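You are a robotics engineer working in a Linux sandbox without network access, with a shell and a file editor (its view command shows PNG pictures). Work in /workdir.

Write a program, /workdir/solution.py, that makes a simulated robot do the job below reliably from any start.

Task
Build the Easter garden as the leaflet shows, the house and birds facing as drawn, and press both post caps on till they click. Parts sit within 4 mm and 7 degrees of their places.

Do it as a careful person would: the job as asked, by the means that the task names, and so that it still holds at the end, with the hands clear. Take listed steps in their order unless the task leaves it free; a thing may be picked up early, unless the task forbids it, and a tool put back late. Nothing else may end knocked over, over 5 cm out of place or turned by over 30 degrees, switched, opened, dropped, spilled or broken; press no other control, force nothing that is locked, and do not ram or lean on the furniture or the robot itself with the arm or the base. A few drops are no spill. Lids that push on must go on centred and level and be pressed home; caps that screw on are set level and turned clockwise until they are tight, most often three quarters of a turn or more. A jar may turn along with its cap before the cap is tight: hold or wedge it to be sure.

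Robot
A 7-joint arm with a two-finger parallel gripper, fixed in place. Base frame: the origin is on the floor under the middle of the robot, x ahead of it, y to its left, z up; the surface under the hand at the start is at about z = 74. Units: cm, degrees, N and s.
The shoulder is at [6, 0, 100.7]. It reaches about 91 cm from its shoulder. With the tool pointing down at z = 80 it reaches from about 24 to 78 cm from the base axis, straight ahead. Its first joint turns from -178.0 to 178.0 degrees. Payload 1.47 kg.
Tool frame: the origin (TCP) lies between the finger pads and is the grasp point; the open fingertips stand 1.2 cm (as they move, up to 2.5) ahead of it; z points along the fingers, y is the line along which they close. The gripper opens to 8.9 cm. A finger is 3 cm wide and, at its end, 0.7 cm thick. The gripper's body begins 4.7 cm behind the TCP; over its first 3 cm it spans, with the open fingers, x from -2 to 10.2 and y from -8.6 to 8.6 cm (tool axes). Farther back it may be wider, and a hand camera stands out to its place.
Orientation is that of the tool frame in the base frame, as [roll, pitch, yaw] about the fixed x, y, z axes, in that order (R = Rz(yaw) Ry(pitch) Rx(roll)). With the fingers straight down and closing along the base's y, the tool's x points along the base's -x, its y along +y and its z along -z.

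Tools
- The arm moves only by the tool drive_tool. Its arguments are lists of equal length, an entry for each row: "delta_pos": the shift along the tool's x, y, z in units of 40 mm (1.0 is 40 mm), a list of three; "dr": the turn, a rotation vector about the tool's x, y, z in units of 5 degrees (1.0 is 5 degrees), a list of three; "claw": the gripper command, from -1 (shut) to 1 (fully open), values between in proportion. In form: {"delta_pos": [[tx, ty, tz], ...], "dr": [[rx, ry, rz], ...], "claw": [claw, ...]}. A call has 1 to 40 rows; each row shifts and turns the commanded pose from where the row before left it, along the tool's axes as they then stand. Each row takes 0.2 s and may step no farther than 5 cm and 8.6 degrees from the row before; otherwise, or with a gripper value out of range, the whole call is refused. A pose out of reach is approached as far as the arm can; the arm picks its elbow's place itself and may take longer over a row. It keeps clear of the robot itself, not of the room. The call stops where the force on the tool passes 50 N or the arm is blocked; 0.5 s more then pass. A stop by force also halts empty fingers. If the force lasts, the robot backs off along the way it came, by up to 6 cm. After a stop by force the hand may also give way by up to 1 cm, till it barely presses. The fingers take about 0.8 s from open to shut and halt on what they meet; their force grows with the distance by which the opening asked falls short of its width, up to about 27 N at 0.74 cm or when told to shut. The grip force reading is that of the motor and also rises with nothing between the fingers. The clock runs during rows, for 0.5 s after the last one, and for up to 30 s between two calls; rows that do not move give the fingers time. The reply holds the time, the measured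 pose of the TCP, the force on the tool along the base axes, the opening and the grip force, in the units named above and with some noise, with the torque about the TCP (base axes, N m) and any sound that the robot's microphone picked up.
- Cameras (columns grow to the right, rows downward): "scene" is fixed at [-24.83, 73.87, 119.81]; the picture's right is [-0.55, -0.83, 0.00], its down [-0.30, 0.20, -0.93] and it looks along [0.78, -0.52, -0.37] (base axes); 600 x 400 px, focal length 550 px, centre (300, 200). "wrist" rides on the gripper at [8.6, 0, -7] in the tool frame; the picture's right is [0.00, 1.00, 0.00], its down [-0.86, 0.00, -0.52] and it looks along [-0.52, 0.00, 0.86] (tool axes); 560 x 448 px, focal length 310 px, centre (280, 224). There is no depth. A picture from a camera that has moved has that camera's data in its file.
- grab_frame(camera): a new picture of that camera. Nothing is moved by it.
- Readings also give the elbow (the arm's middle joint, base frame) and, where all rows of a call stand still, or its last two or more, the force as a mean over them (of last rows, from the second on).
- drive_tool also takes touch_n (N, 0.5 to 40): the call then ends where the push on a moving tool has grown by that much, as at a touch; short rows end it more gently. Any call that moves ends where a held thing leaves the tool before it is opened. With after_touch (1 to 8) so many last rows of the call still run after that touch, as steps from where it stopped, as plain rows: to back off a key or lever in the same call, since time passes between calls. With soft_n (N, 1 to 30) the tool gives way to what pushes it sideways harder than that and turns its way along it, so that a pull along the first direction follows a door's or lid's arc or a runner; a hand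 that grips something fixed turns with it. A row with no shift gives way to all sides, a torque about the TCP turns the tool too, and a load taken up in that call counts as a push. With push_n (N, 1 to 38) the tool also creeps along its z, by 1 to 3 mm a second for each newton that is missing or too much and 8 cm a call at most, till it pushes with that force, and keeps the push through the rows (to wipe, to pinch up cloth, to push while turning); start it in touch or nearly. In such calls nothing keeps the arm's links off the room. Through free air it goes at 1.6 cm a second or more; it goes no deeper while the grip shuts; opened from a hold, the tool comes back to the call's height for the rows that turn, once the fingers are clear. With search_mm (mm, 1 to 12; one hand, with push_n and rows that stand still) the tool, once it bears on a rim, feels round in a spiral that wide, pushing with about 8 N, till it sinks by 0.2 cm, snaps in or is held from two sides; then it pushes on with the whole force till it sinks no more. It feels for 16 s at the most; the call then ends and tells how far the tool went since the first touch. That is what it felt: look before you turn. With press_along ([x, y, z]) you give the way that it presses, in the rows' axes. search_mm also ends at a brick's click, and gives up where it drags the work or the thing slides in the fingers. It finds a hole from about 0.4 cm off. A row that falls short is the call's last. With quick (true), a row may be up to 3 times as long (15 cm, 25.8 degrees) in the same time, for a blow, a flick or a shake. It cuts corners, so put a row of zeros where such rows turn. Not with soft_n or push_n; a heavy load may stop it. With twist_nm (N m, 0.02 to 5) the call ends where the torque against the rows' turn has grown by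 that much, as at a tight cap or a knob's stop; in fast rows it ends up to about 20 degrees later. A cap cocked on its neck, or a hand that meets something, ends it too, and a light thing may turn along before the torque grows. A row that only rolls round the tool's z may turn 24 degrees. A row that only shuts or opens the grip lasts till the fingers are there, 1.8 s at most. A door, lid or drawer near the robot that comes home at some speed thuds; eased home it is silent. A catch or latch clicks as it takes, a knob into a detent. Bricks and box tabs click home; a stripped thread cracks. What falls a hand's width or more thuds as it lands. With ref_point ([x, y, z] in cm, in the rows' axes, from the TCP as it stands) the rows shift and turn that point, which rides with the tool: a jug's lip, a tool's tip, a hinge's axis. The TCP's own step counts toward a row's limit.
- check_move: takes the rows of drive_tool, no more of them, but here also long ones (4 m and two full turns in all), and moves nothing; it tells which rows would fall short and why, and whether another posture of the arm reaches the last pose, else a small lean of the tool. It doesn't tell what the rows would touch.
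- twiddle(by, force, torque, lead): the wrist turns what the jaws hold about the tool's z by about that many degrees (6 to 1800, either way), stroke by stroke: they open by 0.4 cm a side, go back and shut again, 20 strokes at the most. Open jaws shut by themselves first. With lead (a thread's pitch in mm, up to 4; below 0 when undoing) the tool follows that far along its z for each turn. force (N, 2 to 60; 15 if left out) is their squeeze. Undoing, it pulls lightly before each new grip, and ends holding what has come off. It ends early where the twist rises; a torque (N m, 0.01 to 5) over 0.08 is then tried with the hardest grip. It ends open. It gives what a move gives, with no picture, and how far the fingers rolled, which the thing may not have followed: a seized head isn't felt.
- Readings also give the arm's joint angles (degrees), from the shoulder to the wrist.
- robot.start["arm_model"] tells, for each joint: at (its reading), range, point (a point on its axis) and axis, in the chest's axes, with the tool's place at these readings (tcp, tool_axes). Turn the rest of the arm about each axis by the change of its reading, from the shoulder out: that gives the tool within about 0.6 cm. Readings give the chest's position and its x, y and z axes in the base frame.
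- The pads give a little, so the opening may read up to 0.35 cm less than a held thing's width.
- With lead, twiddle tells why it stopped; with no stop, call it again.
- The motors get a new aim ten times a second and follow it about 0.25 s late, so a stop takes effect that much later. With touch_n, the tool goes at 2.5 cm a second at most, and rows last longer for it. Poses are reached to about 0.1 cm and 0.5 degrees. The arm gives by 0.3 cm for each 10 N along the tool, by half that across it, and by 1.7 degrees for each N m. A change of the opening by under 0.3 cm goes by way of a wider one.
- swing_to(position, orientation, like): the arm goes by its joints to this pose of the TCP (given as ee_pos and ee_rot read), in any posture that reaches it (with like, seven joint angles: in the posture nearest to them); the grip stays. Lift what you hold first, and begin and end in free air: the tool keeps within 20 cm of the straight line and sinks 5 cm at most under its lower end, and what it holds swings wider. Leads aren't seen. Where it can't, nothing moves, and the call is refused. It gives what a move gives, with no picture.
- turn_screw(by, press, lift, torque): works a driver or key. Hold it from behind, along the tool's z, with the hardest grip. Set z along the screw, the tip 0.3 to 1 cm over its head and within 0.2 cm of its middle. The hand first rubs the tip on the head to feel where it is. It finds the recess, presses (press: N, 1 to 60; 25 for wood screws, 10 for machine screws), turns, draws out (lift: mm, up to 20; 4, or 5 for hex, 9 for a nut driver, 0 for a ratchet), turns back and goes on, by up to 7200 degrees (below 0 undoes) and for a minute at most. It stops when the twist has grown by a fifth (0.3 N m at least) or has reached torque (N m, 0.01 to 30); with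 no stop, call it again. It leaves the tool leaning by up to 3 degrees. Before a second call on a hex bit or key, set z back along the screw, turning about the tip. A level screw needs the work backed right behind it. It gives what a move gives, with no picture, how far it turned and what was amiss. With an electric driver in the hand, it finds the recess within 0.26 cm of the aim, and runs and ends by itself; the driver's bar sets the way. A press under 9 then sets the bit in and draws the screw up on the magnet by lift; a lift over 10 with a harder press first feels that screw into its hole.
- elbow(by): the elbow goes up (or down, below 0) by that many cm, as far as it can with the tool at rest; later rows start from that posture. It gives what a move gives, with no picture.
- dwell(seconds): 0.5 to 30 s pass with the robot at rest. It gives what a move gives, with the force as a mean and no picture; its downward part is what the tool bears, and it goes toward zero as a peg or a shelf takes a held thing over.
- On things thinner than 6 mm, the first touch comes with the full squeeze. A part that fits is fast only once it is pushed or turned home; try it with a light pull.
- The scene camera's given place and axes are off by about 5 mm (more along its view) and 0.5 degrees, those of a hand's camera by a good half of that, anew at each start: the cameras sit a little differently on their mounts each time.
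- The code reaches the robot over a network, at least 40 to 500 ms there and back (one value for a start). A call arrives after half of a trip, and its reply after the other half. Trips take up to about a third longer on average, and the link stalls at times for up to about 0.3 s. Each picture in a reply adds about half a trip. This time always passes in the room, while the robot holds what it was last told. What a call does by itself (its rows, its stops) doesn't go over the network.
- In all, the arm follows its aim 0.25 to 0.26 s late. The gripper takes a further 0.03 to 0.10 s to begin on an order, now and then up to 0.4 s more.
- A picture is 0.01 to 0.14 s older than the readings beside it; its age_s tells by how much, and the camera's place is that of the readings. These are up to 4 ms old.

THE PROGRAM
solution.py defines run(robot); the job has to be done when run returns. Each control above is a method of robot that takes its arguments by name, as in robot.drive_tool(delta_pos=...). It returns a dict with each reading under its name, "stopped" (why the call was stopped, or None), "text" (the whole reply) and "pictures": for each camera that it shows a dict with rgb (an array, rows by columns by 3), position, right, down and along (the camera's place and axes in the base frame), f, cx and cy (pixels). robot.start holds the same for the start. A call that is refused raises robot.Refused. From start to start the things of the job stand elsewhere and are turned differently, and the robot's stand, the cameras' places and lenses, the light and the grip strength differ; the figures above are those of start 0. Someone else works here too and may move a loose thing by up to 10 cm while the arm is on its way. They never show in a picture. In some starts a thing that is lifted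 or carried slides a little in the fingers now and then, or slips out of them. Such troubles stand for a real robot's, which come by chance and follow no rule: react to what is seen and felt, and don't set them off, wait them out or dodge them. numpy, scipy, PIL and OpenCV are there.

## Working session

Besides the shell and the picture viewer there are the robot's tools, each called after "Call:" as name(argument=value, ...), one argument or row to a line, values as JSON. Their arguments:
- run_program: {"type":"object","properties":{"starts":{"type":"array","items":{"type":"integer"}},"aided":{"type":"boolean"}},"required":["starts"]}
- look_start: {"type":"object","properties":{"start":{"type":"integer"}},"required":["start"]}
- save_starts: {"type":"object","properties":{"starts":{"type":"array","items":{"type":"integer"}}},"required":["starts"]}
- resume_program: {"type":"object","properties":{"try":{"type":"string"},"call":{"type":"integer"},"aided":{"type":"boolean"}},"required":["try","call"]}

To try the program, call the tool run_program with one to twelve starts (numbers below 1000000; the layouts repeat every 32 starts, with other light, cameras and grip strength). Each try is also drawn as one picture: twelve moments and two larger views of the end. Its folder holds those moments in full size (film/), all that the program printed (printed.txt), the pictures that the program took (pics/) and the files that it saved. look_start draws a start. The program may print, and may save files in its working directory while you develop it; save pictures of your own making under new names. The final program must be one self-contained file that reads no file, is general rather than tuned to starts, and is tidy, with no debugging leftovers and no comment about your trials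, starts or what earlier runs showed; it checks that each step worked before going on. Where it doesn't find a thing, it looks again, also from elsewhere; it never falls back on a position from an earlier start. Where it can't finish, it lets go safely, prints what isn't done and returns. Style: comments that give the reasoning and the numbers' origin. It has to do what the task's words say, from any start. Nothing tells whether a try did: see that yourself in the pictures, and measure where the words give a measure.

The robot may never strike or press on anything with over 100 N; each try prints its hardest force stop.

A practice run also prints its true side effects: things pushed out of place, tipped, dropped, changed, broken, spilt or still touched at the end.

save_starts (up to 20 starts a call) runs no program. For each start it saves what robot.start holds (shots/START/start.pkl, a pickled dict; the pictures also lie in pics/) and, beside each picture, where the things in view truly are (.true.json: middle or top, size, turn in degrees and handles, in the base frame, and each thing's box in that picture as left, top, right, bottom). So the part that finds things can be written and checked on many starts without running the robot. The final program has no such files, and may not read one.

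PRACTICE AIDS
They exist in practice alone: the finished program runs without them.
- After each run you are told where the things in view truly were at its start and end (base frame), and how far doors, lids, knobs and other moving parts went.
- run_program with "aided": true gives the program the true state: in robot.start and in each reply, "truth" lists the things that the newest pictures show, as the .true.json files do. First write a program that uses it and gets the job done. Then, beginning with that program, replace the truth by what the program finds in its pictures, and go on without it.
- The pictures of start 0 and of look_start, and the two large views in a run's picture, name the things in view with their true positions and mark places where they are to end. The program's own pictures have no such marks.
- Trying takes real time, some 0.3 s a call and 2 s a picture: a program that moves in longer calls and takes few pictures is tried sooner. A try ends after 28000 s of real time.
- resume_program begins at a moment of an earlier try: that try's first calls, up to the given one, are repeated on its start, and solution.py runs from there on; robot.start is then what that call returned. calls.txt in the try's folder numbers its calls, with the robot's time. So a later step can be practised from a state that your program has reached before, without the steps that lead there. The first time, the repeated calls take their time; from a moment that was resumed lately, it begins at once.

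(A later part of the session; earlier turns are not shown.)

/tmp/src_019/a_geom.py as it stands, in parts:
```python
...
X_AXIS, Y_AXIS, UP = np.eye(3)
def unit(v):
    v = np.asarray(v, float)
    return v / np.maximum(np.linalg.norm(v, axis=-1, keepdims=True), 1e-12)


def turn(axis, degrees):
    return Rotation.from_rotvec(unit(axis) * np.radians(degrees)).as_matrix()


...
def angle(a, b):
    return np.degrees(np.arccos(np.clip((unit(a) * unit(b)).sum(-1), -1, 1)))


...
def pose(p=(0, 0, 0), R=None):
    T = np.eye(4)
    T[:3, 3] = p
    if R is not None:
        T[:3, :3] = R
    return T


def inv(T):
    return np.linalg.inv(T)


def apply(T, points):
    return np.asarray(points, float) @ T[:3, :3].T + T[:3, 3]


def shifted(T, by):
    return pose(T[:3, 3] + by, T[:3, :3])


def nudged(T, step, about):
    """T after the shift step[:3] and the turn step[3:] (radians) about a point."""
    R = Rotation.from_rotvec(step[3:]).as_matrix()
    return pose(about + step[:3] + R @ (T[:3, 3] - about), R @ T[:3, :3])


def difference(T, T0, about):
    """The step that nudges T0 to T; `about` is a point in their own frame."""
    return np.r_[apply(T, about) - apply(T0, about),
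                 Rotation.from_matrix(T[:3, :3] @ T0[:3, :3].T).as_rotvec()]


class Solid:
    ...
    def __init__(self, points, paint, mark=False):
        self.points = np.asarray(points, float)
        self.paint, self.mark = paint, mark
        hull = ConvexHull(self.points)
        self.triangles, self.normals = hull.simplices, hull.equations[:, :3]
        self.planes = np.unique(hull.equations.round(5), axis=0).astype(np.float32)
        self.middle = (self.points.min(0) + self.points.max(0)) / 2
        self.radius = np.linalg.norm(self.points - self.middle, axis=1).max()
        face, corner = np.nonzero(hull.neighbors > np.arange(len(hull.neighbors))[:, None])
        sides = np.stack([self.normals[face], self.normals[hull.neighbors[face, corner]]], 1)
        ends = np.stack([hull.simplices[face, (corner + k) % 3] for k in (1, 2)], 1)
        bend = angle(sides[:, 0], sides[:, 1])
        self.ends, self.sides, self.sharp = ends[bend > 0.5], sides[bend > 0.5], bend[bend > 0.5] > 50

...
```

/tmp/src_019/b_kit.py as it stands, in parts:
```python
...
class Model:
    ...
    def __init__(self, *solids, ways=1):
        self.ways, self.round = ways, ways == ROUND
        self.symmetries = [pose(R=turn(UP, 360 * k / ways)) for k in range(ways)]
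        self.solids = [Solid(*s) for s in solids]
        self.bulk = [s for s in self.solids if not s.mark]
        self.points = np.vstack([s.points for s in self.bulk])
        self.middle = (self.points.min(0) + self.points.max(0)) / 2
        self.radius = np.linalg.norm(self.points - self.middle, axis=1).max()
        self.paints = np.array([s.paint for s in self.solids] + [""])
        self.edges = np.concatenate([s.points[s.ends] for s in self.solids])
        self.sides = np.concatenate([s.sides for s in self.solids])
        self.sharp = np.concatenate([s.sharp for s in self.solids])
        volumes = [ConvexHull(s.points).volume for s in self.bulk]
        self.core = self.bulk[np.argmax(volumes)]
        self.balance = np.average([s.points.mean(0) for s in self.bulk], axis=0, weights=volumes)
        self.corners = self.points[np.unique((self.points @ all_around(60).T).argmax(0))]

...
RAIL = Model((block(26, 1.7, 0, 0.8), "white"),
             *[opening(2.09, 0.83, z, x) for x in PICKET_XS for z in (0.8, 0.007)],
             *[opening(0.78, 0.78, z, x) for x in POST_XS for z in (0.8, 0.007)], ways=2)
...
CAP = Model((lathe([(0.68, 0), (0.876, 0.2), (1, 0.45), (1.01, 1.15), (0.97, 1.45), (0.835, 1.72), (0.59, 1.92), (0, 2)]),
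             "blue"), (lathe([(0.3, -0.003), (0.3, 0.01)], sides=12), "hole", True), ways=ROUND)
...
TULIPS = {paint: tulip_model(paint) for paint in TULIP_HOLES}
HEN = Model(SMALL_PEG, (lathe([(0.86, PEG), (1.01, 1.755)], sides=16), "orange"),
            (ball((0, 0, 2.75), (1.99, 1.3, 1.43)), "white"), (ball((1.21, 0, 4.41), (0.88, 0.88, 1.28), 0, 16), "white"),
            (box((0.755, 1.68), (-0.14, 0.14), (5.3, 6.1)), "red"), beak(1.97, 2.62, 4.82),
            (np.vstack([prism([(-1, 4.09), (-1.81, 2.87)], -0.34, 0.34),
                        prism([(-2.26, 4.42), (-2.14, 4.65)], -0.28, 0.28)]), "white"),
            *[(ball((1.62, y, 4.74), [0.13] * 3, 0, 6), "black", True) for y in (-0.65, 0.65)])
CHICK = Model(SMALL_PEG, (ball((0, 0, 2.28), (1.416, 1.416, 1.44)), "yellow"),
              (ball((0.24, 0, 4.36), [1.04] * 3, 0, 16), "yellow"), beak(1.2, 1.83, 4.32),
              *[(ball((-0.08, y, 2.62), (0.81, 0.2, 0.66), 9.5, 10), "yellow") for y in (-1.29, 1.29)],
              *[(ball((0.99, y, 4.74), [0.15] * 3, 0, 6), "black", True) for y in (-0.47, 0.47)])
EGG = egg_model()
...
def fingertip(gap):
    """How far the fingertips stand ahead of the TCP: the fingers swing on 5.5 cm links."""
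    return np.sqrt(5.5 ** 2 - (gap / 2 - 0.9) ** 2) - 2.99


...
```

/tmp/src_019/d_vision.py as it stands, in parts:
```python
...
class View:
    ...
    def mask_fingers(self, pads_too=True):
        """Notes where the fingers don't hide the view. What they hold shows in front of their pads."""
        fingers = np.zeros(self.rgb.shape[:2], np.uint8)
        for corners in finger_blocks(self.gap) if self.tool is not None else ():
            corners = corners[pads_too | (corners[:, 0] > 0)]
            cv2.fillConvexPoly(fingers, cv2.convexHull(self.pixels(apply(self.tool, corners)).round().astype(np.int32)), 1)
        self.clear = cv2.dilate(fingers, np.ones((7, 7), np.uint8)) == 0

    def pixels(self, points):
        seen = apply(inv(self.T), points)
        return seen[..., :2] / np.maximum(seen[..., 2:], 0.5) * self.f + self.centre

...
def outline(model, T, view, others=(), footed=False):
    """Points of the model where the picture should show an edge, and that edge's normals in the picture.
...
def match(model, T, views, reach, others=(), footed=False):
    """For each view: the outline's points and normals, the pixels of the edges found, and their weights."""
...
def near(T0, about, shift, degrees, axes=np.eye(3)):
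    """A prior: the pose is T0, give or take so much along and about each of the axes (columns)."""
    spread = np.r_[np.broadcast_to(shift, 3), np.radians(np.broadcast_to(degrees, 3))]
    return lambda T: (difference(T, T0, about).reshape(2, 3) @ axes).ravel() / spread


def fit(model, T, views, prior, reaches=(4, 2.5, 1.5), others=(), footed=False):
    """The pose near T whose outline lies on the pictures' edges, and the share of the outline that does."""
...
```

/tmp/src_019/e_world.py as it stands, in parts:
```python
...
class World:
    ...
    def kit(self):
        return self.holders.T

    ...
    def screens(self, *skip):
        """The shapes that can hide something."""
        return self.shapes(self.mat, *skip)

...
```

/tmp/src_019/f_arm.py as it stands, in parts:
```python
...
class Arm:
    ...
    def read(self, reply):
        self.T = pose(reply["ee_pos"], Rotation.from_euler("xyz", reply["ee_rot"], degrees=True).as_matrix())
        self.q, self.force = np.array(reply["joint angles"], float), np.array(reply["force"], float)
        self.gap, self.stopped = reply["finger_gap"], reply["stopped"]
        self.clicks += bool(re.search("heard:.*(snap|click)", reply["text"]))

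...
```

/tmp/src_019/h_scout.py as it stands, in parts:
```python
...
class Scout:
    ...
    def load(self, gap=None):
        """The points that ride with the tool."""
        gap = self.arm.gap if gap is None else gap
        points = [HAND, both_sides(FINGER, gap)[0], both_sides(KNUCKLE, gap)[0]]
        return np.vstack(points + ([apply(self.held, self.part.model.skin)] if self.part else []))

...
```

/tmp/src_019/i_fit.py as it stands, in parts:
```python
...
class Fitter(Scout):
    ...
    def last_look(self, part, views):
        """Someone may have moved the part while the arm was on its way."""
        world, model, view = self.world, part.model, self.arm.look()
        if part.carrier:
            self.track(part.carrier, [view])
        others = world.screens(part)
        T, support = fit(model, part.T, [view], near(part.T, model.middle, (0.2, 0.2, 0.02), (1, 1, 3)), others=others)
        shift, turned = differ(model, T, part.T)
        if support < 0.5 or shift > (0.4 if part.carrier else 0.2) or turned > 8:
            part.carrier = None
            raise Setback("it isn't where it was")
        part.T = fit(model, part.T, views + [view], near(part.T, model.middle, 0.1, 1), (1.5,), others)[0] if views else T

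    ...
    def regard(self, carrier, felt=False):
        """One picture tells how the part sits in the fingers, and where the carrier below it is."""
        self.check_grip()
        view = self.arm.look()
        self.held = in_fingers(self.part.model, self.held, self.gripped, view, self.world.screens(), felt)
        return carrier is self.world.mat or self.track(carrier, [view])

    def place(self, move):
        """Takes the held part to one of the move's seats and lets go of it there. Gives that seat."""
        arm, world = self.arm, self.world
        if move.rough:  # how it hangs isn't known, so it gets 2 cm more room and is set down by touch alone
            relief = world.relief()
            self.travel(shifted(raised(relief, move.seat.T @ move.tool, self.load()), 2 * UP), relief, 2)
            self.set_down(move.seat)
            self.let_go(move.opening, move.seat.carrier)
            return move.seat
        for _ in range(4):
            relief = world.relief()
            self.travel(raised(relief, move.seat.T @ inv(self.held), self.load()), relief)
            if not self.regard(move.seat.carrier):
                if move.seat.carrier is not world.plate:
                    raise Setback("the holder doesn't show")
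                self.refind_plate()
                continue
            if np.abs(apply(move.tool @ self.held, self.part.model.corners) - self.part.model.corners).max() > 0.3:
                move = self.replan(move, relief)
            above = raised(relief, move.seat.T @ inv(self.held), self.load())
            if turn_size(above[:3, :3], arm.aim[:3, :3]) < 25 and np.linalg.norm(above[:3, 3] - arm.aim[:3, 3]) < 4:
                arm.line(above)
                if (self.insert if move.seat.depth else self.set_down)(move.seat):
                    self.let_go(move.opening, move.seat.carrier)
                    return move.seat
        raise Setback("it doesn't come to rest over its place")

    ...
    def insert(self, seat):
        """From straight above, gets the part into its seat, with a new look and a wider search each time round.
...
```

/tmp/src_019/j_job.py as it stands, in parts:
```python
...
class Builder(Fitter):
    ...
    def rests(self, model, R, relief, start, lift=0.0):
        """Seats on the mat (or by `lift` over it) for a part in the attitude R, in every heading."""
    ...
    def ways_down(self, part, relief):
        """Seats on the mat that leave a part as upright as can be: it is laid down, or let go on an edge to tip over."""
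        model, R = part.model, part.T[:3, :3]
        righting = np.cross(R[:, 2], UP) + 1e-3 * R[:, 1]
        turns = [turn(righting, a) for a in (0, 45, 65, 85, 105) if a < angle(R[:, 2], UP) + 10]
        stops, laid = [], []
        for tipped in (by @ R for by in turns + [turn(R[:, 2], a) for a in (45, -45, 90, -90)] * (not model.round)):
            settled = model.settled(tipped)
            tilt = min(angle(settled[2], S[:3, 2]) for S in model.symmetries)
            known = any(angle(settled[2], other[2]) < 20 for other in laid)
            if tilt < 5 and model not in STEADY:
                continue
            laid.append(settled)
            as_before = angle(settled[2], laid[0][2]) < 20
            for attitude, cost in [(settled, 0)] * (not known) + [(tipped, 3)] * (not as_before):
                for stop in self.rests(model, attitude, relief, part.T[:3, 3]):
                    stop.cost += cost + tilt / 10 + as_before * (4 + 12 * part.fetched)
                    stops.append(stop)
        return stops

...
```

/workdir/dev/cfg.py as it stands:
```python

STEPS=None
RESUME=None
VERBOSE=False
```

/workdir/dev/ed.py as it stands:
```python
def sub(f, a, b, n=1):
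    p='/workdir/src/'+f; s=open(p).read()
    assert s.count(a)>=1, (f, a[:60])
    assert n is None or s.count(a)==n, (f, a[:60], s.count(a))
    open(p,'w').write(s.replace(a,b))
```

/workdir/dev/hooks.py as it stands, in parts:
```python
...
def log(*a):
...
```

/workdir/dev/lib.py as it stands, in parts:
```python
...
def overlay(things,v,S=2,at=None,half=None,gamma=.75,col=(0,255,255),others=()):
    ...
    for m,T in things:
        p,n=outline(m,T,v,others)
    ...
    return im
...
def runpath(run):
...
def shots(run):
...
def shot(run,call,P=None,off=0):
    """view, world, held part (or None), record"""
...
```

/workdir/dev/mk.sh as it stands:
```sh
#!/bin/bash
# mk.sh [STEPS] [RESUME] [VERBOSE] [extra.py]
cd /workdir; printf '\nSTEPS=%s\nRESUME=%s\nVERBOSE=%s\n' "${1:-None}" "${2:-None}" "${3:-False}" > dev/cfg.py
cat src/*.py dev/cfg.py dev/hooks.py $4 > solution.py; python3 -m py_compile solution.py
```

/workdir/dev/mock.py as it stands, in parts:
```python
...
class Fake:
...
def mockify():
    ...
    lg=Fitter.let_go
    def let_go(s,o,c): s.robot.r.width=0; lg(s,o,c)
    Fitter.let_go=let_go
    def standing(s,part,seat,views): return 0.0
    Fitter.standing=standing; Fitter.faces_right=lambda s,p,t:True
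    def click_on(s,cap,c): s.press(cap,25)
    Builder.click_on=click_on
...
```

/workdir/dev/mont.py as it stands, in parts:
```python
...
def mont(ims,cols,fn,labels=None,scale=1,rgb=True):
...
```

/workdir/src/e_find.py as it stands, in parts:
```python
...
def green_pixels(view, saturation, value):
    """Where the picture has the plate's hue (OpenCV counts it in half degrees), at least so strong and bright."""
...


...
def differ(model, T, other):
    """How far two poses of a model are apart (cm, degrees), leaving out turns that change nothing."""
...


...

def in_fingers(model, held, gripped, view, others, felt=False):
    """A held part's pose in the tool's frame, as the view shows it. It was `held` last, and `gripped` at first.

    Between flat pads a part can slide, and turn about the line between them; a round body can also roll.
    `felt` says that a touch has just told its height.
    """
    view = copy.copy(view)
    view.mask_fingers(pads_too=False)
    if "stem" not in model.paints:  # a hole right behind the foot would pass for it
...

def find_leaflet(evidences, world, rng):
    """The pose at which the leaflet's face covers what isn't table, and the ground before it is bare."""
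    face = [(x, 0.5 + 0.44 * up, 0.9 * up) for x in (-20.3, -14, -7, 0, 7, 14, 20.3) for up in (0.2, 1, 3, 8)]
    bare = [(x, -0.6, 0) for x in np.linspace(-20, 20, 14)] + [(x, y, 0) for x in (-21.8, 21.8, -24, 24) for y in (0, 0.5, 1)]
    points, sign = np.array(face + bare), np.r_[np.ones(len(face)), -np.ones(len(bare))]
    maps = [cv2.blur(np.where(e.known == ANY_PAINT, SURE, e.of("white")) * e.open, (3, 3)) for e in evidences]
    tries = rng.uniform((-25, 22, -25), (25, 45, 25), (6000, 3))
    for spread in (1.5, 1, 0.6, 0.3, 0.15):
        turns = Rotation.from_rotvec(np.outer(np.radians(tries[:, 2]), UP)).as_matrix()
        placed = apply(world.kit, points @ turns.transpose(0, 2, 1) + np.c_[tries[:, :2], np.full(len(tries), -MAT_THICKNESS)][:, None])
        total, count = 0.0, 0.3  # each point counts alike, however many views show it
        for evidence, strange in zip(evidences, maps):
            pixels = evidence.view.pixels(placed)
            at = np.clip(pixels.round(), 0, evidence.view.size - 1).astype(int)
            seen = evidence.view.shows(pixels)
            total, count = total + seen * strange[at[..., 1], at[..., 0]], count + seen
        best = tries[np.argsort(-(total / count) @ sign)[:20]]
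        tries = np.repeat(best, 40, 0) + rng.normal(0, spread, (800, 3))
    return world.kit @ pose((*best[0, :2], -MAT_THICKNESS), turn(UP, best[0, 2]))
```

View /workdir/v/a.png

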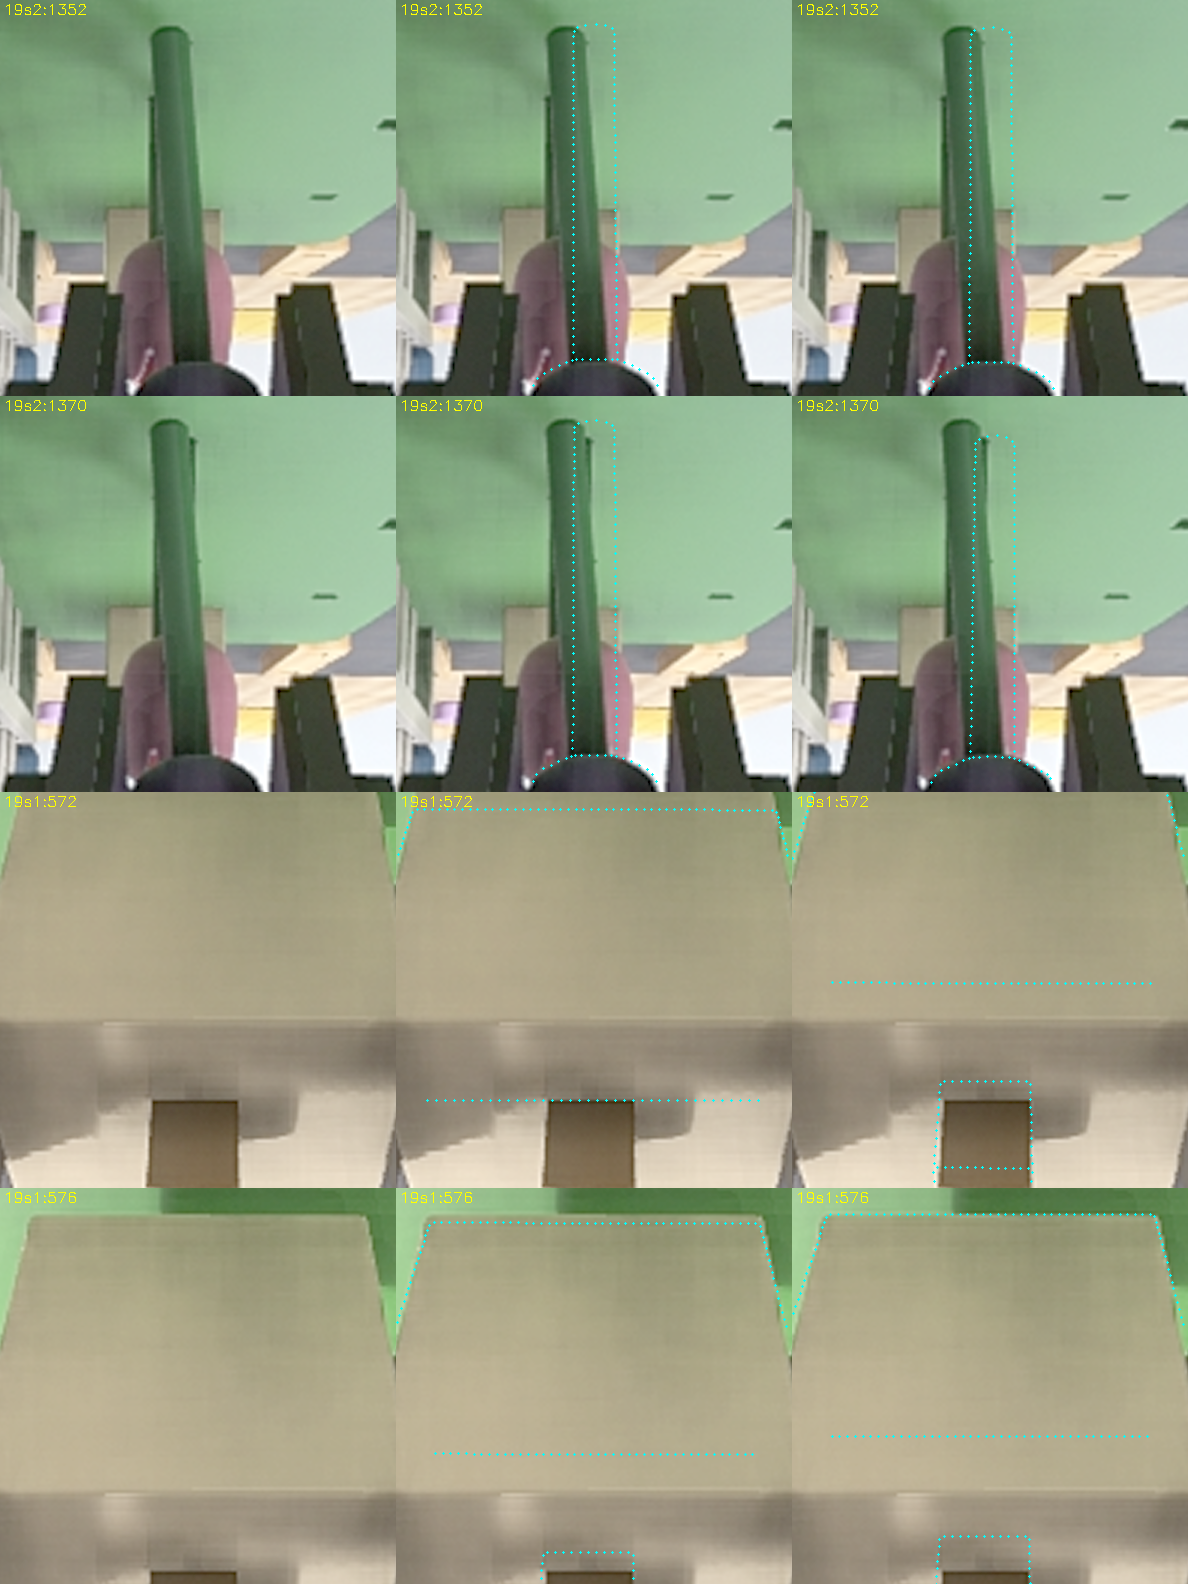

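```bash
cd /workdir/dev; sed -n '/^class View/,/^def outline/p' ../src/d_vision.py | head -60; cat t46.py
```

```text
class View:
    """A picture and its camera. `mount` is the camera's error on its mount, shared by all its views."""

    def __init__(self, picture, mount, tool=None, gap=None):
        self.given, self.mount, self.tool, self.gap = camera_pose(picture), mount, tool, gap
        self.f, self.centre = picture["f"], np.array([picture["cx"], picture["cy"]]) - 0.5
        self.rgb = np.ascontiguousarray(picture["rgb"], np.uint8)
        self.size = np.array(self.rgb.shape[1::-1])
        self.heeded = np.ones(self.rgb.shape[:2], np.float32)  # 0 where edges don't count
        self.mask_fingers()

    @property
    def T(self):
        return self.given @ self.mount

    def mask_fingers(self, pads_too=True):
        """Notes where the fingers don't hide the view. What they hold shows in front of their pads."""
        fingers = np.zeros(self.rgb.shape[:2], np.uint8)
        for corners in finger_blocks(self.gap) if self.tool is not None else ():
            corners = corners[pads_too | (corners[:, 0] > 0)]
            cv2.fillConvexPoly(fingers, cv2.convexHull(self.pixels(apply(self.tool, corners)).round().astype(np.int32)), 1)
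        self.clear = cv2.dilate(fingers, np.ones((7, 7), np.uint8)) == 0

    def pixels(self, points):
        seen = apply(inv(self.T), points)
        return seen[..., :2] / np.maximum(seen[..., 2:], 0.5) * self.f + self.centre

    def rays(self, pixels):
        return unit(np.c_[(pixels - self.centre) / self.f, np.ones(len(pixels))]) @ self.T[:3, :3].T

    def on_level(self, pixels, z):
        """Where the pixels' rays meet a level plane."""
        rays, origin = self.rays(pixels), self.T[:3, 3]
        return origin + rays * ((z - origin[2]) / np.minimum(rays[:, 2], -1e-3))[:, None]

    def shows(self, pixels, border=4):
        """Whether the pixels lie in the picture and beside the fingers."""
        at = np.clip(np.round(pixels), 0, self.size - 1).astype(int)
        return ((pixels >= border) & (pixels < self.size - border)).all(-1) & self.clear[at[..., 1], at[..., 0]]


def hidden(things, origin, points, slack=0.05):
    """Which points one of the things (pairs of a model and a pose) hides from the origin."""
    reach, rays = np.linalg.norm(points - origin, axis=1), unit(points - origin)
    covered = np.zeros(len(points), bool)
    for model, T in things:
        to = apply(T, model.middle) - origin
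        near = np.nonzero(to @ to - (rays @ to) ** 2 < model.radius ** 2)[0]
        if len(near):
            covered[near] |= cast(model.bulk, apply(inv(T), origin), rays[near] @ T[:3, :3])[0] < reach[near] - slack
    return covered


def outline(model, T, view, others=(), footed=False):
from t43 import *
def j(r):
    run,c,n,name,_,_,_,_,H0,L=r; v,W,part,p=shot(run,c); t=time.time(); H=in_fingers(part.model,H0,H0,v,W.screens()); e=difference(H,H0,np.zeros(3))
    return f"{run}:{c}{name[:3]} {e[:3].round(2)} t{angle(H[:3,2],H0[:3,2]):.0f} s{np.degrees(e[3:])@H0[:3,2]:.0f} {time.time()-t:.1f}s"
if __name__=='__main__':
    R=[r for r in pickle.load(open('/tmp/labels.pkl','rb')) if r[3] in sys.argv[1].split(',')]
    out=mp.Pool(2).map(j,R)
    for k in range(0,len(out),3): print(' | '.join(out[k:k+3]))
```

```bash
cd /workdir/dev; cp ../src/e_find.py /tmp/e_find_019.py; cat > /tmp/e6.py <<'E'
import sys; sys.path.insert(0,'/workdir/dev')
from ed import sub
s=open('/workdir/src/e_find.py').read()
a=s.index('def in_fingers('); b=s.index('def find_leaflet')
s=s[:a]+'''ROLLING = (CAP, HEN, CHICK, EGG, *TULIPS.values())  # flat pads don't square these


def slides(model, T, view, pinch, felt, rng):
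    """Poses to which a held part may have slid from T and how unlikely each is; those that suit the view best.

    Between flat pads a part can slide, and turn about the line between them; a round body can also roll.
    `felt` says that a touch has just told its height.
    """
    whole = copy.copy(view)
    whole.clear = np.ones_like(view.clear)
    points, normals = outline(model, T, whole, footed=True)
    every = len(points) // 150 + 1
    points, ways = np.float32(apply(T, points[::every]) - pinch), np.round(np.arctan2(*normals[::every].T[::-1]) * 8 / np.pi).astype(int) % 8
    gx, gy = (cv2.Sobel(view.rgb, cv2.CV_32F, dx, 1 - dx, scale=1 / 8) for dx in (1, 0))
    slopes = [np.linalg.norm(gx * np.cos(a) + gy * np.sin(a), axis=2) for a in np.float32(np.arange(8) * np.pi / 8)]
    maps = np.pad([(1.4 * cv2.dilate(np.clip((s - 3) / 6, 0, 1) * view.heeded, None) - 1) * view.clear for s in slopes], ((0, 0), (1, 1), (1, 1)))
    closing, corners = view.tool[:3, 1], apply(T, model.corners) - pinch
    down, rolling = unit(closing * closing[2] - UP), unit(np.cross(closing, T[:3, 2]) + 1e-6 * UP) * (model in ROLLING)

    def judged(tries):
        drop, aside, turned, rolled = tries.T[..., None]
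        R = Rotation.from_rotvec(np.radians(turned * closing + rolled * rolling)).as_matrix()
        by = drop * down + aside * np.cross(closing, down)
        sunk = np.abs((corners @ R[:, 2].T).min(0) + by[:, 2] - corners[:, 2].min())
        doubt = np.abs(tries) @ (7, 20, 0.7, 1) + (2 + 60 * sunk if felt else 8)  # unless it shows plainly, the part stayed as it was
        seen = points @ np.float32(R.transpose(0, 2, 1) @ view.T[:3, :3]) + np.float32((pinch + by - view.T[:3, 3]) @ view.T[:3, :3])[:, None]
        at = np.clip(seen[..., :2] / seen[..., 2:] * view.f + np.float32(view.centre + 1.5), 0, view.size + 1).astype(np.int32)
        return every * maps[ways, at[..., 1], at[..., 0]].sum(1) - doubt, doubt, R, by

    spread = np.array([0.3, 0.07, 6, 3 * (model in ROLLING)])  # cm down and aside, degrees turned and rolled
    tries = np.clip(rng.standard_t(2, (12000, 4)), -5, (7, 5, 5, 5)) * spread
    for narrow in (0.2, 0.1):
        tries = np.repeat(tries[np.argsort(-judged(tries)[0])[:150]], 20, 0) + narrow * spread * rng.normal(size=(3000, 4))
    merit, doubt, R, by = judged(tries)
    placed, found = corners @ R.transpose(0, 2, 1) + by[:, None], []
    while len(found) < 8 and np.isfinite(merit.max()):
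        k = merit.argmax()
        found.append((pose(pinch + by[k], R[k]) @ pose(-pinch) @ T, doubt[k]))
        merit[np.abs(placed - placed[k]).max((1, 2)) < 0.2] = -np.inf
    return found


def in_fingers(model, held, gripped, view, others, felt, rng):
    """A held part's pose in the tool's frame, as the view shows it. It was `held` last, and `gripped` at first."""
    view = copy.copy(view)
    view.mask_fingers(pads_too=False)
    if "stem" not in model.paints:  # a hole right behind the foot would pass for it
        view.heeded = np.float32(cv2.erode(green_pixels(view, 85, 5), np.ones((5, 5), np.uint8)) == 0)
    tool, T = view.tool, view.tool @ held
    pinch = apply(tool, (0, 0, fingertip(view.gap) - 1))
    centre, sight = apply(inv(T), pinch), unit(apply(T, model.middle) - view.T[:3, 3])
    across = unit(np.cross(tool[:3, 1], sight))
    axes, roll = np.array([across, tool[:3, 1], np.cross(across, tool[:3, 1])]).T, 1.5 if model in ROLLING else 0.5

    def fitted(guess, prior, doubt):
        """An edge may lie on the outline by chance, so a sample without one weighs more than a sample with one."""
        found, support = fit(model, guess, [view], prior, (3, 2.5, 2), others, footed=True)
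        return (0.4 * support - (1 - support)) * len(outline(model, found, view, others, footed=True)[0]) - doubt, found

    fits = []
    for (start, doubt), aside in itertools.product(((T, 0), (tool @ gripped, 4)), (0, -0.12, 0.12)):  # the pick's own error
        guess = shifted(start, aside * across)
        fits.append(fitted(guess, near(guess, centre, (0.08, 0.06, 0.02), (0.5, 1, 0.5), axes), doubt + 20 * abs(aside)))
    for guess, doubt in slides(model, T, view, pinch, felt, rng):
        fits.append(fitted(guess, near(guess, centre, (0.03 if felt else 0.1, 0.06, 0.02), (roll, 3, roll), axes), doubt))
    T = max(fits, key=lambda f: f[0])[1]
    if model in (CHICK, EGG):
        spun = [(T @ pose(R=turn(UP, spin)), abs(spin) / 2) for spin in range(-40, 50, 10)]
        T = max((fitted(guess, near(guess, centre, 0.03, (2, 2, 5), guess[:3, :3]), doubt) for guess, doubt in spun), key=lambda f: f[0])[1]
    return inv(tool) @ T


'''+s[b:]
open('/workdir/src/e_find.py','w').write(s)
sub('i_fit.py','self.world.screens(), felt)','self.world.screens(), felt, self.rng)')
E
python3 /tmp/e6.py; cat > t56.py <<'E'
"""rerun in_fingers on all regard pictures; list where it differs from the run's result"""
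from lib import *
import re, multiprocessing as mp
def cases(run):
    P=shots(run); ks=sorted(P); out=[]; n=0; first=None
    for l in open(runpath(run)+'/log.txt'):
        m=re.match(r'\[ *(\d+) +\d+\] +(pick ->|regard -> \w+ foot moved \[(.*?)\] turn\(tool\) \[(.*?)\]|sink)',l)
        if not m: continue
        if m[2]=='pick ->': first=None; dabbed=False
        elif m[2]=='sink': dabbed=True
        else:
            c=int(m[1]); first=first or c; out.append((run,c,first,dabbed,np.array(m[3].split(),float),np.array(m[4].split(),float)))
    return out
PS={}
def job(r):
    run,c,first,felt,mv,tn=r; P=PS.setdefault(run,None) or PS.__setitem__(run,shots(run)) or PS[run]
    v,W,part,p=shot(run,c,P); t=time.time(); H=in_fingers(part.model,p['held'],P[first]['snap']['held'],v,W.screens(),felt,np.random.default_rng(0))
    old=nudged(p['held'],np.r_[mv,np.radians(tn)],p['held'][:3,3])
    return run,c,part.name,felt,old,H,time.time()-t
if __name__=='__main__':
    R=[r for run in sys.argv[1:] for r in cases(run)]; out=mp.Pool(2).map(job,R,10); pickle.dump(out,open('/tmp/t56.pkl','wb')); print(len(out),np.mean([o[-1] for o in out]))
    for run,c,name,felt,old,H,t in out:
        e=difference(H,old,np.zeros(3))
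        if np.linalg.norm(e[:3])>.12: print(f'{run}:{c}',name,'felt'*felt,e[:3].round(2),np.degrees(e[3:]).round(0))
E
cat > t57.py <<'E'
from lib import *
O={f'{o[0]}:{o[1]}':o for o in pickle.load(open('/tmp/t56.pkl','rb'))}; ims=[];lab=[]
for a in sys.argv[1:]:
    run,c,name,felt,old,H,t=O[a]; v,W,part,p=shot(run,c); m=part.model; T=p['T']@H; px=v.pixels(apply(T,m.corners)); half=int(min(110,np.ptp(px,axis=0).max()*.6+8))
    at=apply(T,m.middle*.8)
    for h in (old,H): ims.append(cv2.resize(overlay([(m,p['T']@h)],v,3,at,half,gamma=.6,col=(255,0,0)),(330,330),interpolation=cv2.INTER_AREA)); lab.append(a+(' new' if h is H else ''))
mont(ims,4,'../v/a.png',lab)
E
time OMP_NUM_THREADS=1 python3 t56.py 19s1 19s2 17s9 18s4
```

```text
239 0.5763665931494166
19s1:140 picket  [-0.25 -0.    0.33] [ 0. -4. -0.]
19s1:387 rail  [ 0.07  0.01 -0.13] [0. 0. 0.]
19s1:390 rail  [ 0.13  0.01 -0.12] [0. 1. 0.]
19s1:568 house  [ 0.41 -0.    1.65] [ 0.  9. -0.]
19s1:572 house  [0.4  0.02 1.57] [-0.  8. -0.]
19s1:576 house felt [ 0.35 -0.    0.05] [0. 9. 0.]
19s1:610 house felt [ 0.38  0.02 -0.02] [-0.  9. -0.]
19s1:643 house felt [ 0.44  0.   -0.04] [-0. 10.  0.]
19s1:999 hen  [-0.1  -0.02  0.12] [ 0. -0.  0.]
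19s2:43 post  [0.99 0.04 1.43] [-0. 22. -0.]
19s2:1205 roof  [-0.11 -0.    0.08] [-0.  1. -0.]
19s2:1352 purple tulip  [ 0.03 -0.46 -0.06] [ 3.  1. -3.]
19s2:1370 purple tulip felt [ 0.42 -0.52 -0.38] [ 3.  6. -3.]
19s2:1388 purple tulip felt [ 0.35 -0.54 -0.34] [ 4.  5. -4.]
19s2:1410 purple tulip felt [ 0.36 -0.52 -0.3 ] [ 4.  5. -4.]
17s9:248 rail  [ 0.1  -0.01 -0.09] [ 0.  0. -0.]
17s9:251 rail  [ 0.13 -0.01 -0.12] [ 0.  1. -0.]
17s9:338 house  [ 0.14 -0.   -0.02] [ 0.  5. -0.]
17s9:449 roof  [-0.06  0.01  0.16] [0. 1. 0.]
17s9:667 hen  [-0.84 -0.01  0.  ] [  0. -14.   0.]
17s9:672 hen  [-0.34  0.02  0.11] [-0. -4.  0.]
17s9:815 egg  [-0.11 -0.    0.14] [ 0.  0. -0.]
18s4:372 house  [ 0.02 -0.02  0.14] [-0.  3.  0.]
real	1m16.218s
user	2m15.128s
sys	0m6.469s
```

```bash
cd /workdir/dev; python3 t57.py 19s1:140 19s1:390 19s1:568 19s2:43 19s2:1352 17s9:338 17s9:667 17s9:672 17s9:815 18s4:372 && echo ok
```

```text
ok
```

View /workdir/v/a.png

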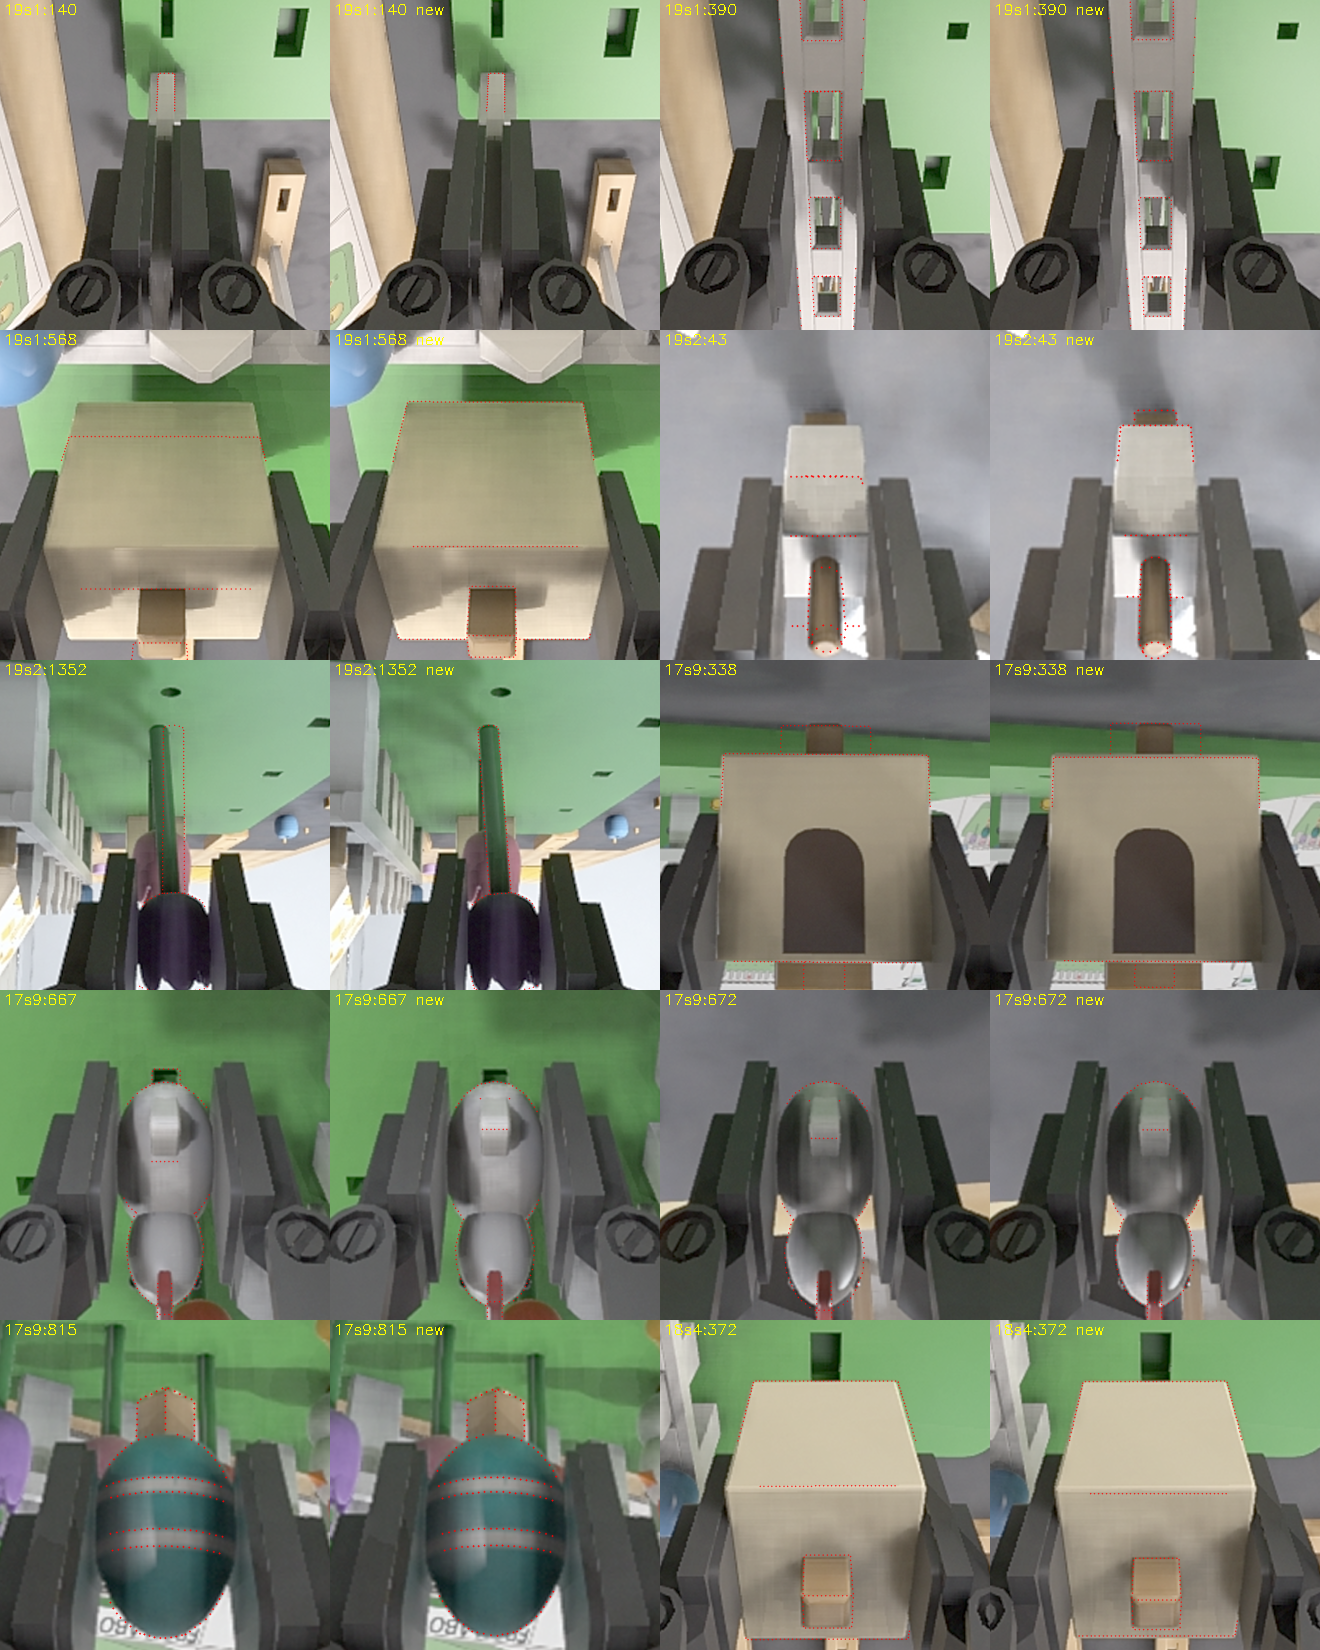

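```bash
cd /workdir; for r in 019_start1 017_start9 019_start2 018_start0; do awk '/==== 8 rail/,/==== 9/' runs/$r/log.txt | grep -E "plan|regard|sink|  \. " | cut -c1-175; done; awk '/==== 2 picket/,/==== 3/' runs/019_start1/log.txt | grep -E "regard|sink" | cut -c1-150
```

```text
[ 376   588]   plan -> to plate [-0.06 20.63  5.6 ] tilt 0 yaw 0 cost 1.1 risk 0.3 w 1.70 open 2.5 lean 0/0 cam [1. 0. 0.] [1. 0. 0.] tcp [-0.    0.    1.86]
[ 387   599]   regard -> True foot moved [-0.03 -0.04  0.15] turn(tool) [-0.1 -0.3 -0.1] spin 0.1
[ 390   607]     regard -> True foot moved [-0.05 -0.   -0.01] turn(tool) [-0.2 -0.1  0. ] spin -0.0
[ 393   623]       . 3.5 F [0.4, -0.5, 0.7] gap 1.7 foot [-0.01  0.03 -0.11] 0.2 | row 28: TOUCH | 
[ 393   623]     sink -> aim [-0. -0.] -0.0 hover [ 0.07 -0.02  3.32] end [-0.01  0.03 -0.11] 0.2 F [ 0.4 -0.5  0.7]
[ 236   340]   plan -> to plate [ 0.01 20.63  5.64] tilt 0 yaw 0 cost 1.1 w 1.70 open 2.5 lean 0/0 cam [ 1. -0. -0.] [ 1.  0. -0.] tcp [0.   0.   1.86]
[ 248   355]   regard -> True foot moved [ 0.02 -0.02  0.26] turn(tool) [ 0.1 -0.3 -0. ] spin 0.0
[ 248   355]   replan now
[ 251   362]     regard -> True foot moved [ 0.   -0.   -0.01] turn(tool) [ 0.1  0.  -0. ] spin 0.0
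[ 254   374]       . 3.5 F [-1.5, 0.3, 0.7] gap 1.67 foot [ 0.04  0.02 -0.05] 0.1 | row 28: TOUCH | 
[ 254   374]     sink -> aim [-0.  0.] -0.0 hover [-0.01 -0.01  3.33] end [ 0.04  0.02 -0.05] 0.1 F [-1.5  0.3  0.7]
[ 475   766]   plan -> to plate [-0.   20.61  5.61] tilt 0 yaw 0 cost 1.2 risk 0.3 w 1.70 open 2.5 lean 0/0 cam [-1. -0. -0.] [-1. -0.  0.] tcp [-0.    0.    1.86]
[ 486   780]   regard -> True foot moved [-0.01 -0.01 -0.03] turn(tool) [-0.1 -0.1  0.1] spin -0.1
[ 489   788]     regard -> True foot moved [ 0.   -0.   -0.01] turn(tool) [-0.  0. -0.] spin 0.0
[ 492   800]       . 3.5 F [-0.2, -0.4, -1.0] gap 1.69 foot [0.07 0.01 0.02] -0.2 | row 28: TOUCH | 
[ 492   800]     sink -> aim [-0.  0.] 0.0 hover [-0.03 -0.05  3.3 ] end [0.07 0.01 0.02] -0.2 F [-0.2 -0.4 -1. ]
[ 272   702]   plan -> to plate [-0.1  20.54  5.6 ] tilt 0 yaw -0 cost 1.1 risk 0.3 w 1.70 open 2.5 lean 0/0 cam [1. 0. 0.] [ 1. -0.  0.] tcp [-0.    0.    2.16]
[ 284   723]   regard -> True foot moved [0.04 0.   0.01] turn(tool) [-0.  -0.3  0.1] spin -0.1
[ 287   734]     regard -> True foot moved [-0. -0. -0.] turn(tool) [ 0.1  0.  -0. ] spin 0.0
[ 290   760]       . 3.5 F [0.0, -0.7, 0.7] gap 1.69 foot [ 0.04  0.03 -0.01] -0.2 | row 28: TOUCH | 
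[ 290   760]     sink -> aim [-0. -0.] -0.0 hover [0.09 0.02 3.26] end [ 0.04  0.03 -0.01] -0.2 F [ 0.  -0.7  0.7]
[ 140   210]   regard -> True foot moved [ 0.3  -0.01 -0.3 ] turn(tool) [0.1 4.3 0. ] spin -0.0
[ 143   214]     regard -> True foot moved [-0.03 -0.01 -0.01] turn(tool) [-0.2 -0.2  0.2] spin -0.2
[ 145   219]     sink -> aim [ 0. -0.] 0.0 hover [0.05 0.03 1.54] end [ 0.03 -0.01  1.44] -0.0 F [ 0.6 -0.9  0.4]
[ 147   221]     regard -> True foot moved [-0.13 -0.   -0.07] turn(tool) [ 0.  -0.8  0. ] spin -0.0
[ 150   232]     sink -> aim [0.01 0.  ] 0.0 hover [0.01 0.08 1.5 ] end [-0.09 -0.07  0.16] -0.1 F [ 2.3 -1.   0.7]
```

```bash
cd /workdir/dev; cat > /tmp/e7.py <<'E'
import sys; sys.path.insert(0,'/workdir/dev')
from ed import sub
sub('i_fit.py','''        T, support = fit(model, part.T, [view], near(part.T, model.middle, (0.2, 0.2, 0.02), (1, 1, 3)), others=others)
        shift, turned = differ(model, T, part.T)
''','''        guesses = [part.T]
        if part.carrier and model is not RAIL:  # the holders' wide holes let a part lean
            guesses += [part.T @ pose(R=turn(axis, a)) for axis in (X_AXIS, Y_AXIS) for a in (3, -3)]
        fits = [fit(model, T, [view], near(T, model.middle, (0.2, 0.2, 0.02), (1, 1, 3)), others=others) for T in guesses]
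        T, support = max(fits, key=lambda f: f[1] + 0.1 * (f is fits[0]))
        shift, turned = differ(model, T, part.T)
''')
sub('i_fit.py',"np.linalg.norm(above[:3, 3] - arm.aim[:3, 3]) < 4:","np.linalg.norm(above[:2, 3] - arm.aim[:2, 3]) < 4:")
sub('b_kit.py','''        volumes = [ConvexHull(s.points).volume for s in self.bulk]
        self.core = self.bulk[np.argmax(volumes)]
        self.balance = np.average([s.points.mean(0) for s in self.bulk], axis=0, weights=volumes)
''','''        self.core = max(self.bulk, key=lambda s: s.volume)
        self.balance = np.average([s.balance for s in self.bulk], axis=0, weights=[s.volume for s in self.bulk])
''')
sub('a_geom.py','''        self.triangles, self.normals = hull.simplices, hull.equations[:, :3]
''','''        self.volume, normals, inside = hull.volume, hull.equations[:, :3], self.points.mean(0)
        pyramids = self.points[hull.simplices] - inside
        self.balance = inside + np.average(pyramids.sum(1) / 4, axis=0, weights=np.abs(np.linalg.det(pyramids)))
''')
sub('a_geom.py','np.stack([self.normals[face], self.normals[hull.neighbors[face, corner]]], 1)','np.stack([normals[face], normals[hull.neighbors[face, corner]]], 1)')
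sub('j_job.py','''        turns = [turn(righting, a) for a in (0, 45, 65, 85, 105) if a < angle(R[:, 2], UP) + 10]
        stops, laid = [], []
        for tipped in (by @ R for by in turns + [turn(R[:, 2], a) for a in (45, -45, 90, -90)] * (not model.round)):
            settled = model.settled(tipped)
''','''        turns = [(righting, a) for a in (0, 45, 65, 85, 105) if a < angle(R[:, 2], UP) + 15]
        stops, laid = [], []
        for axis, a in turns + [(way * R[:, 2], a) for way in (1, -1) for a in (60, 90)] * (not model.round):
            tipped, settled = turn(axis, a) @ R, model.settled(turn(axis, max(a - 12, 0)) @ R)  # 12 degrees to spare
''')
E
python3 /tmp/e7.py; grep -n "\.triangles\|\.normals" ../src/*.py *.py | head; export OMP_NUM_THREADS=1; (python3 t49.py a3,6,11 > /tmp/a.txt 2>&1 &  python3 t49.py b0,1,2,7 > /tmp/b.txt 2>&1; wait); cat /tmp/a.txt /tmp/b.txt
```

```text
0 FAIL rail (90, 90) ['4/18>mat90', '4/30>mat90', '4/30>mat90', '4/30>mat90', '4/30>mat90'] 10s 
1 ok   cap (180, 0) ['2/16>mat140', '3/12>mat89', '0/12>mat89', '6/8>pla0'] 168s 
2 ok   house (144, 90) ['0/10>mat90', '0/9>mat0', '0/0>pla0'] 57s 
0 ok   roof (143, 0) ['1/8>mat58', '1/2>pla0'] 8s 
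1 ok   roof (90, 90) ['3/14>mat90', '4/7>pla0'] 8s 
2 ok   hen (98, -96) ['6/15>hol0', '0/0>pla0'] 8s 
3 ok   chick (102, -92) ['7/25>hol0', '2/2>pla0'] 7s 
```

```bash
cd /workdir/dev; cat > /tmp/e8.py <<'E'
import sys; sys.path.insert(0,'/workdir/dev')
from ed import sub
sub('j_job.py','''            for attitude, cost in [(settled, 0)] * (not known) + [(tipped, 3)] * (not as_before):
                for stop in self.rests(model, attitude, relief, part.T[:3, 3]):
''','''            for attitude, lift, cost in [(settled, 0, 0)] * (not known) + [(tipped, 0.4, 3)] * (not as_before):
                for stop in self.rests(model, attitude, relief, part.T[:3, 3], lift):
''')
sub('../dev/mock.py','''    def let_go(s,o,c): s.robot.r.width=0; lg(s,o,c)
''','''    def let_go(s,o,c):
        s.robot.r.width=0; p=s.part; lg(s,o,c)
        if c is s.world.mat:
            R=p.model.settled(p.T[:3,:3]); m=apply(p.T,p.model.balance)-R@p.model.balance; p.T=pose((*m[:2],s.world.kit[2,3]-(p.model.points@R[2]).min()),R)
''')
E
python3 /tmp/e8.py; export OMP_NUM_THREADS=1; (python3 t49.py a3,6 > /tmp/a.txt 2>&1 &  python3 t49.py b0,10 > /tmp/b.txt 2>&1; wait); cat /tmp/a.txt /tmp/b.txt
```

```text
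0 ok   rail (90, 90) ['8/16>mat45', '6/7>pla0'] 4s 
1 ok   cap (180, 0) ['3/15>mat107', '5/10>pla0'] 93s 
0 ok   roof (143, 0) ['2/7>mat58', '0/0>pla0'] 8s 
1 ok   egg (96, 9) ['5/15>hol0', '1/2>pla0'] 33s 
```

```bash
cd /workdir; dev/mk.sh; rm -rf /tmp/src_020; cp -r src /tmp/src_020
```

```text
(no output)
```

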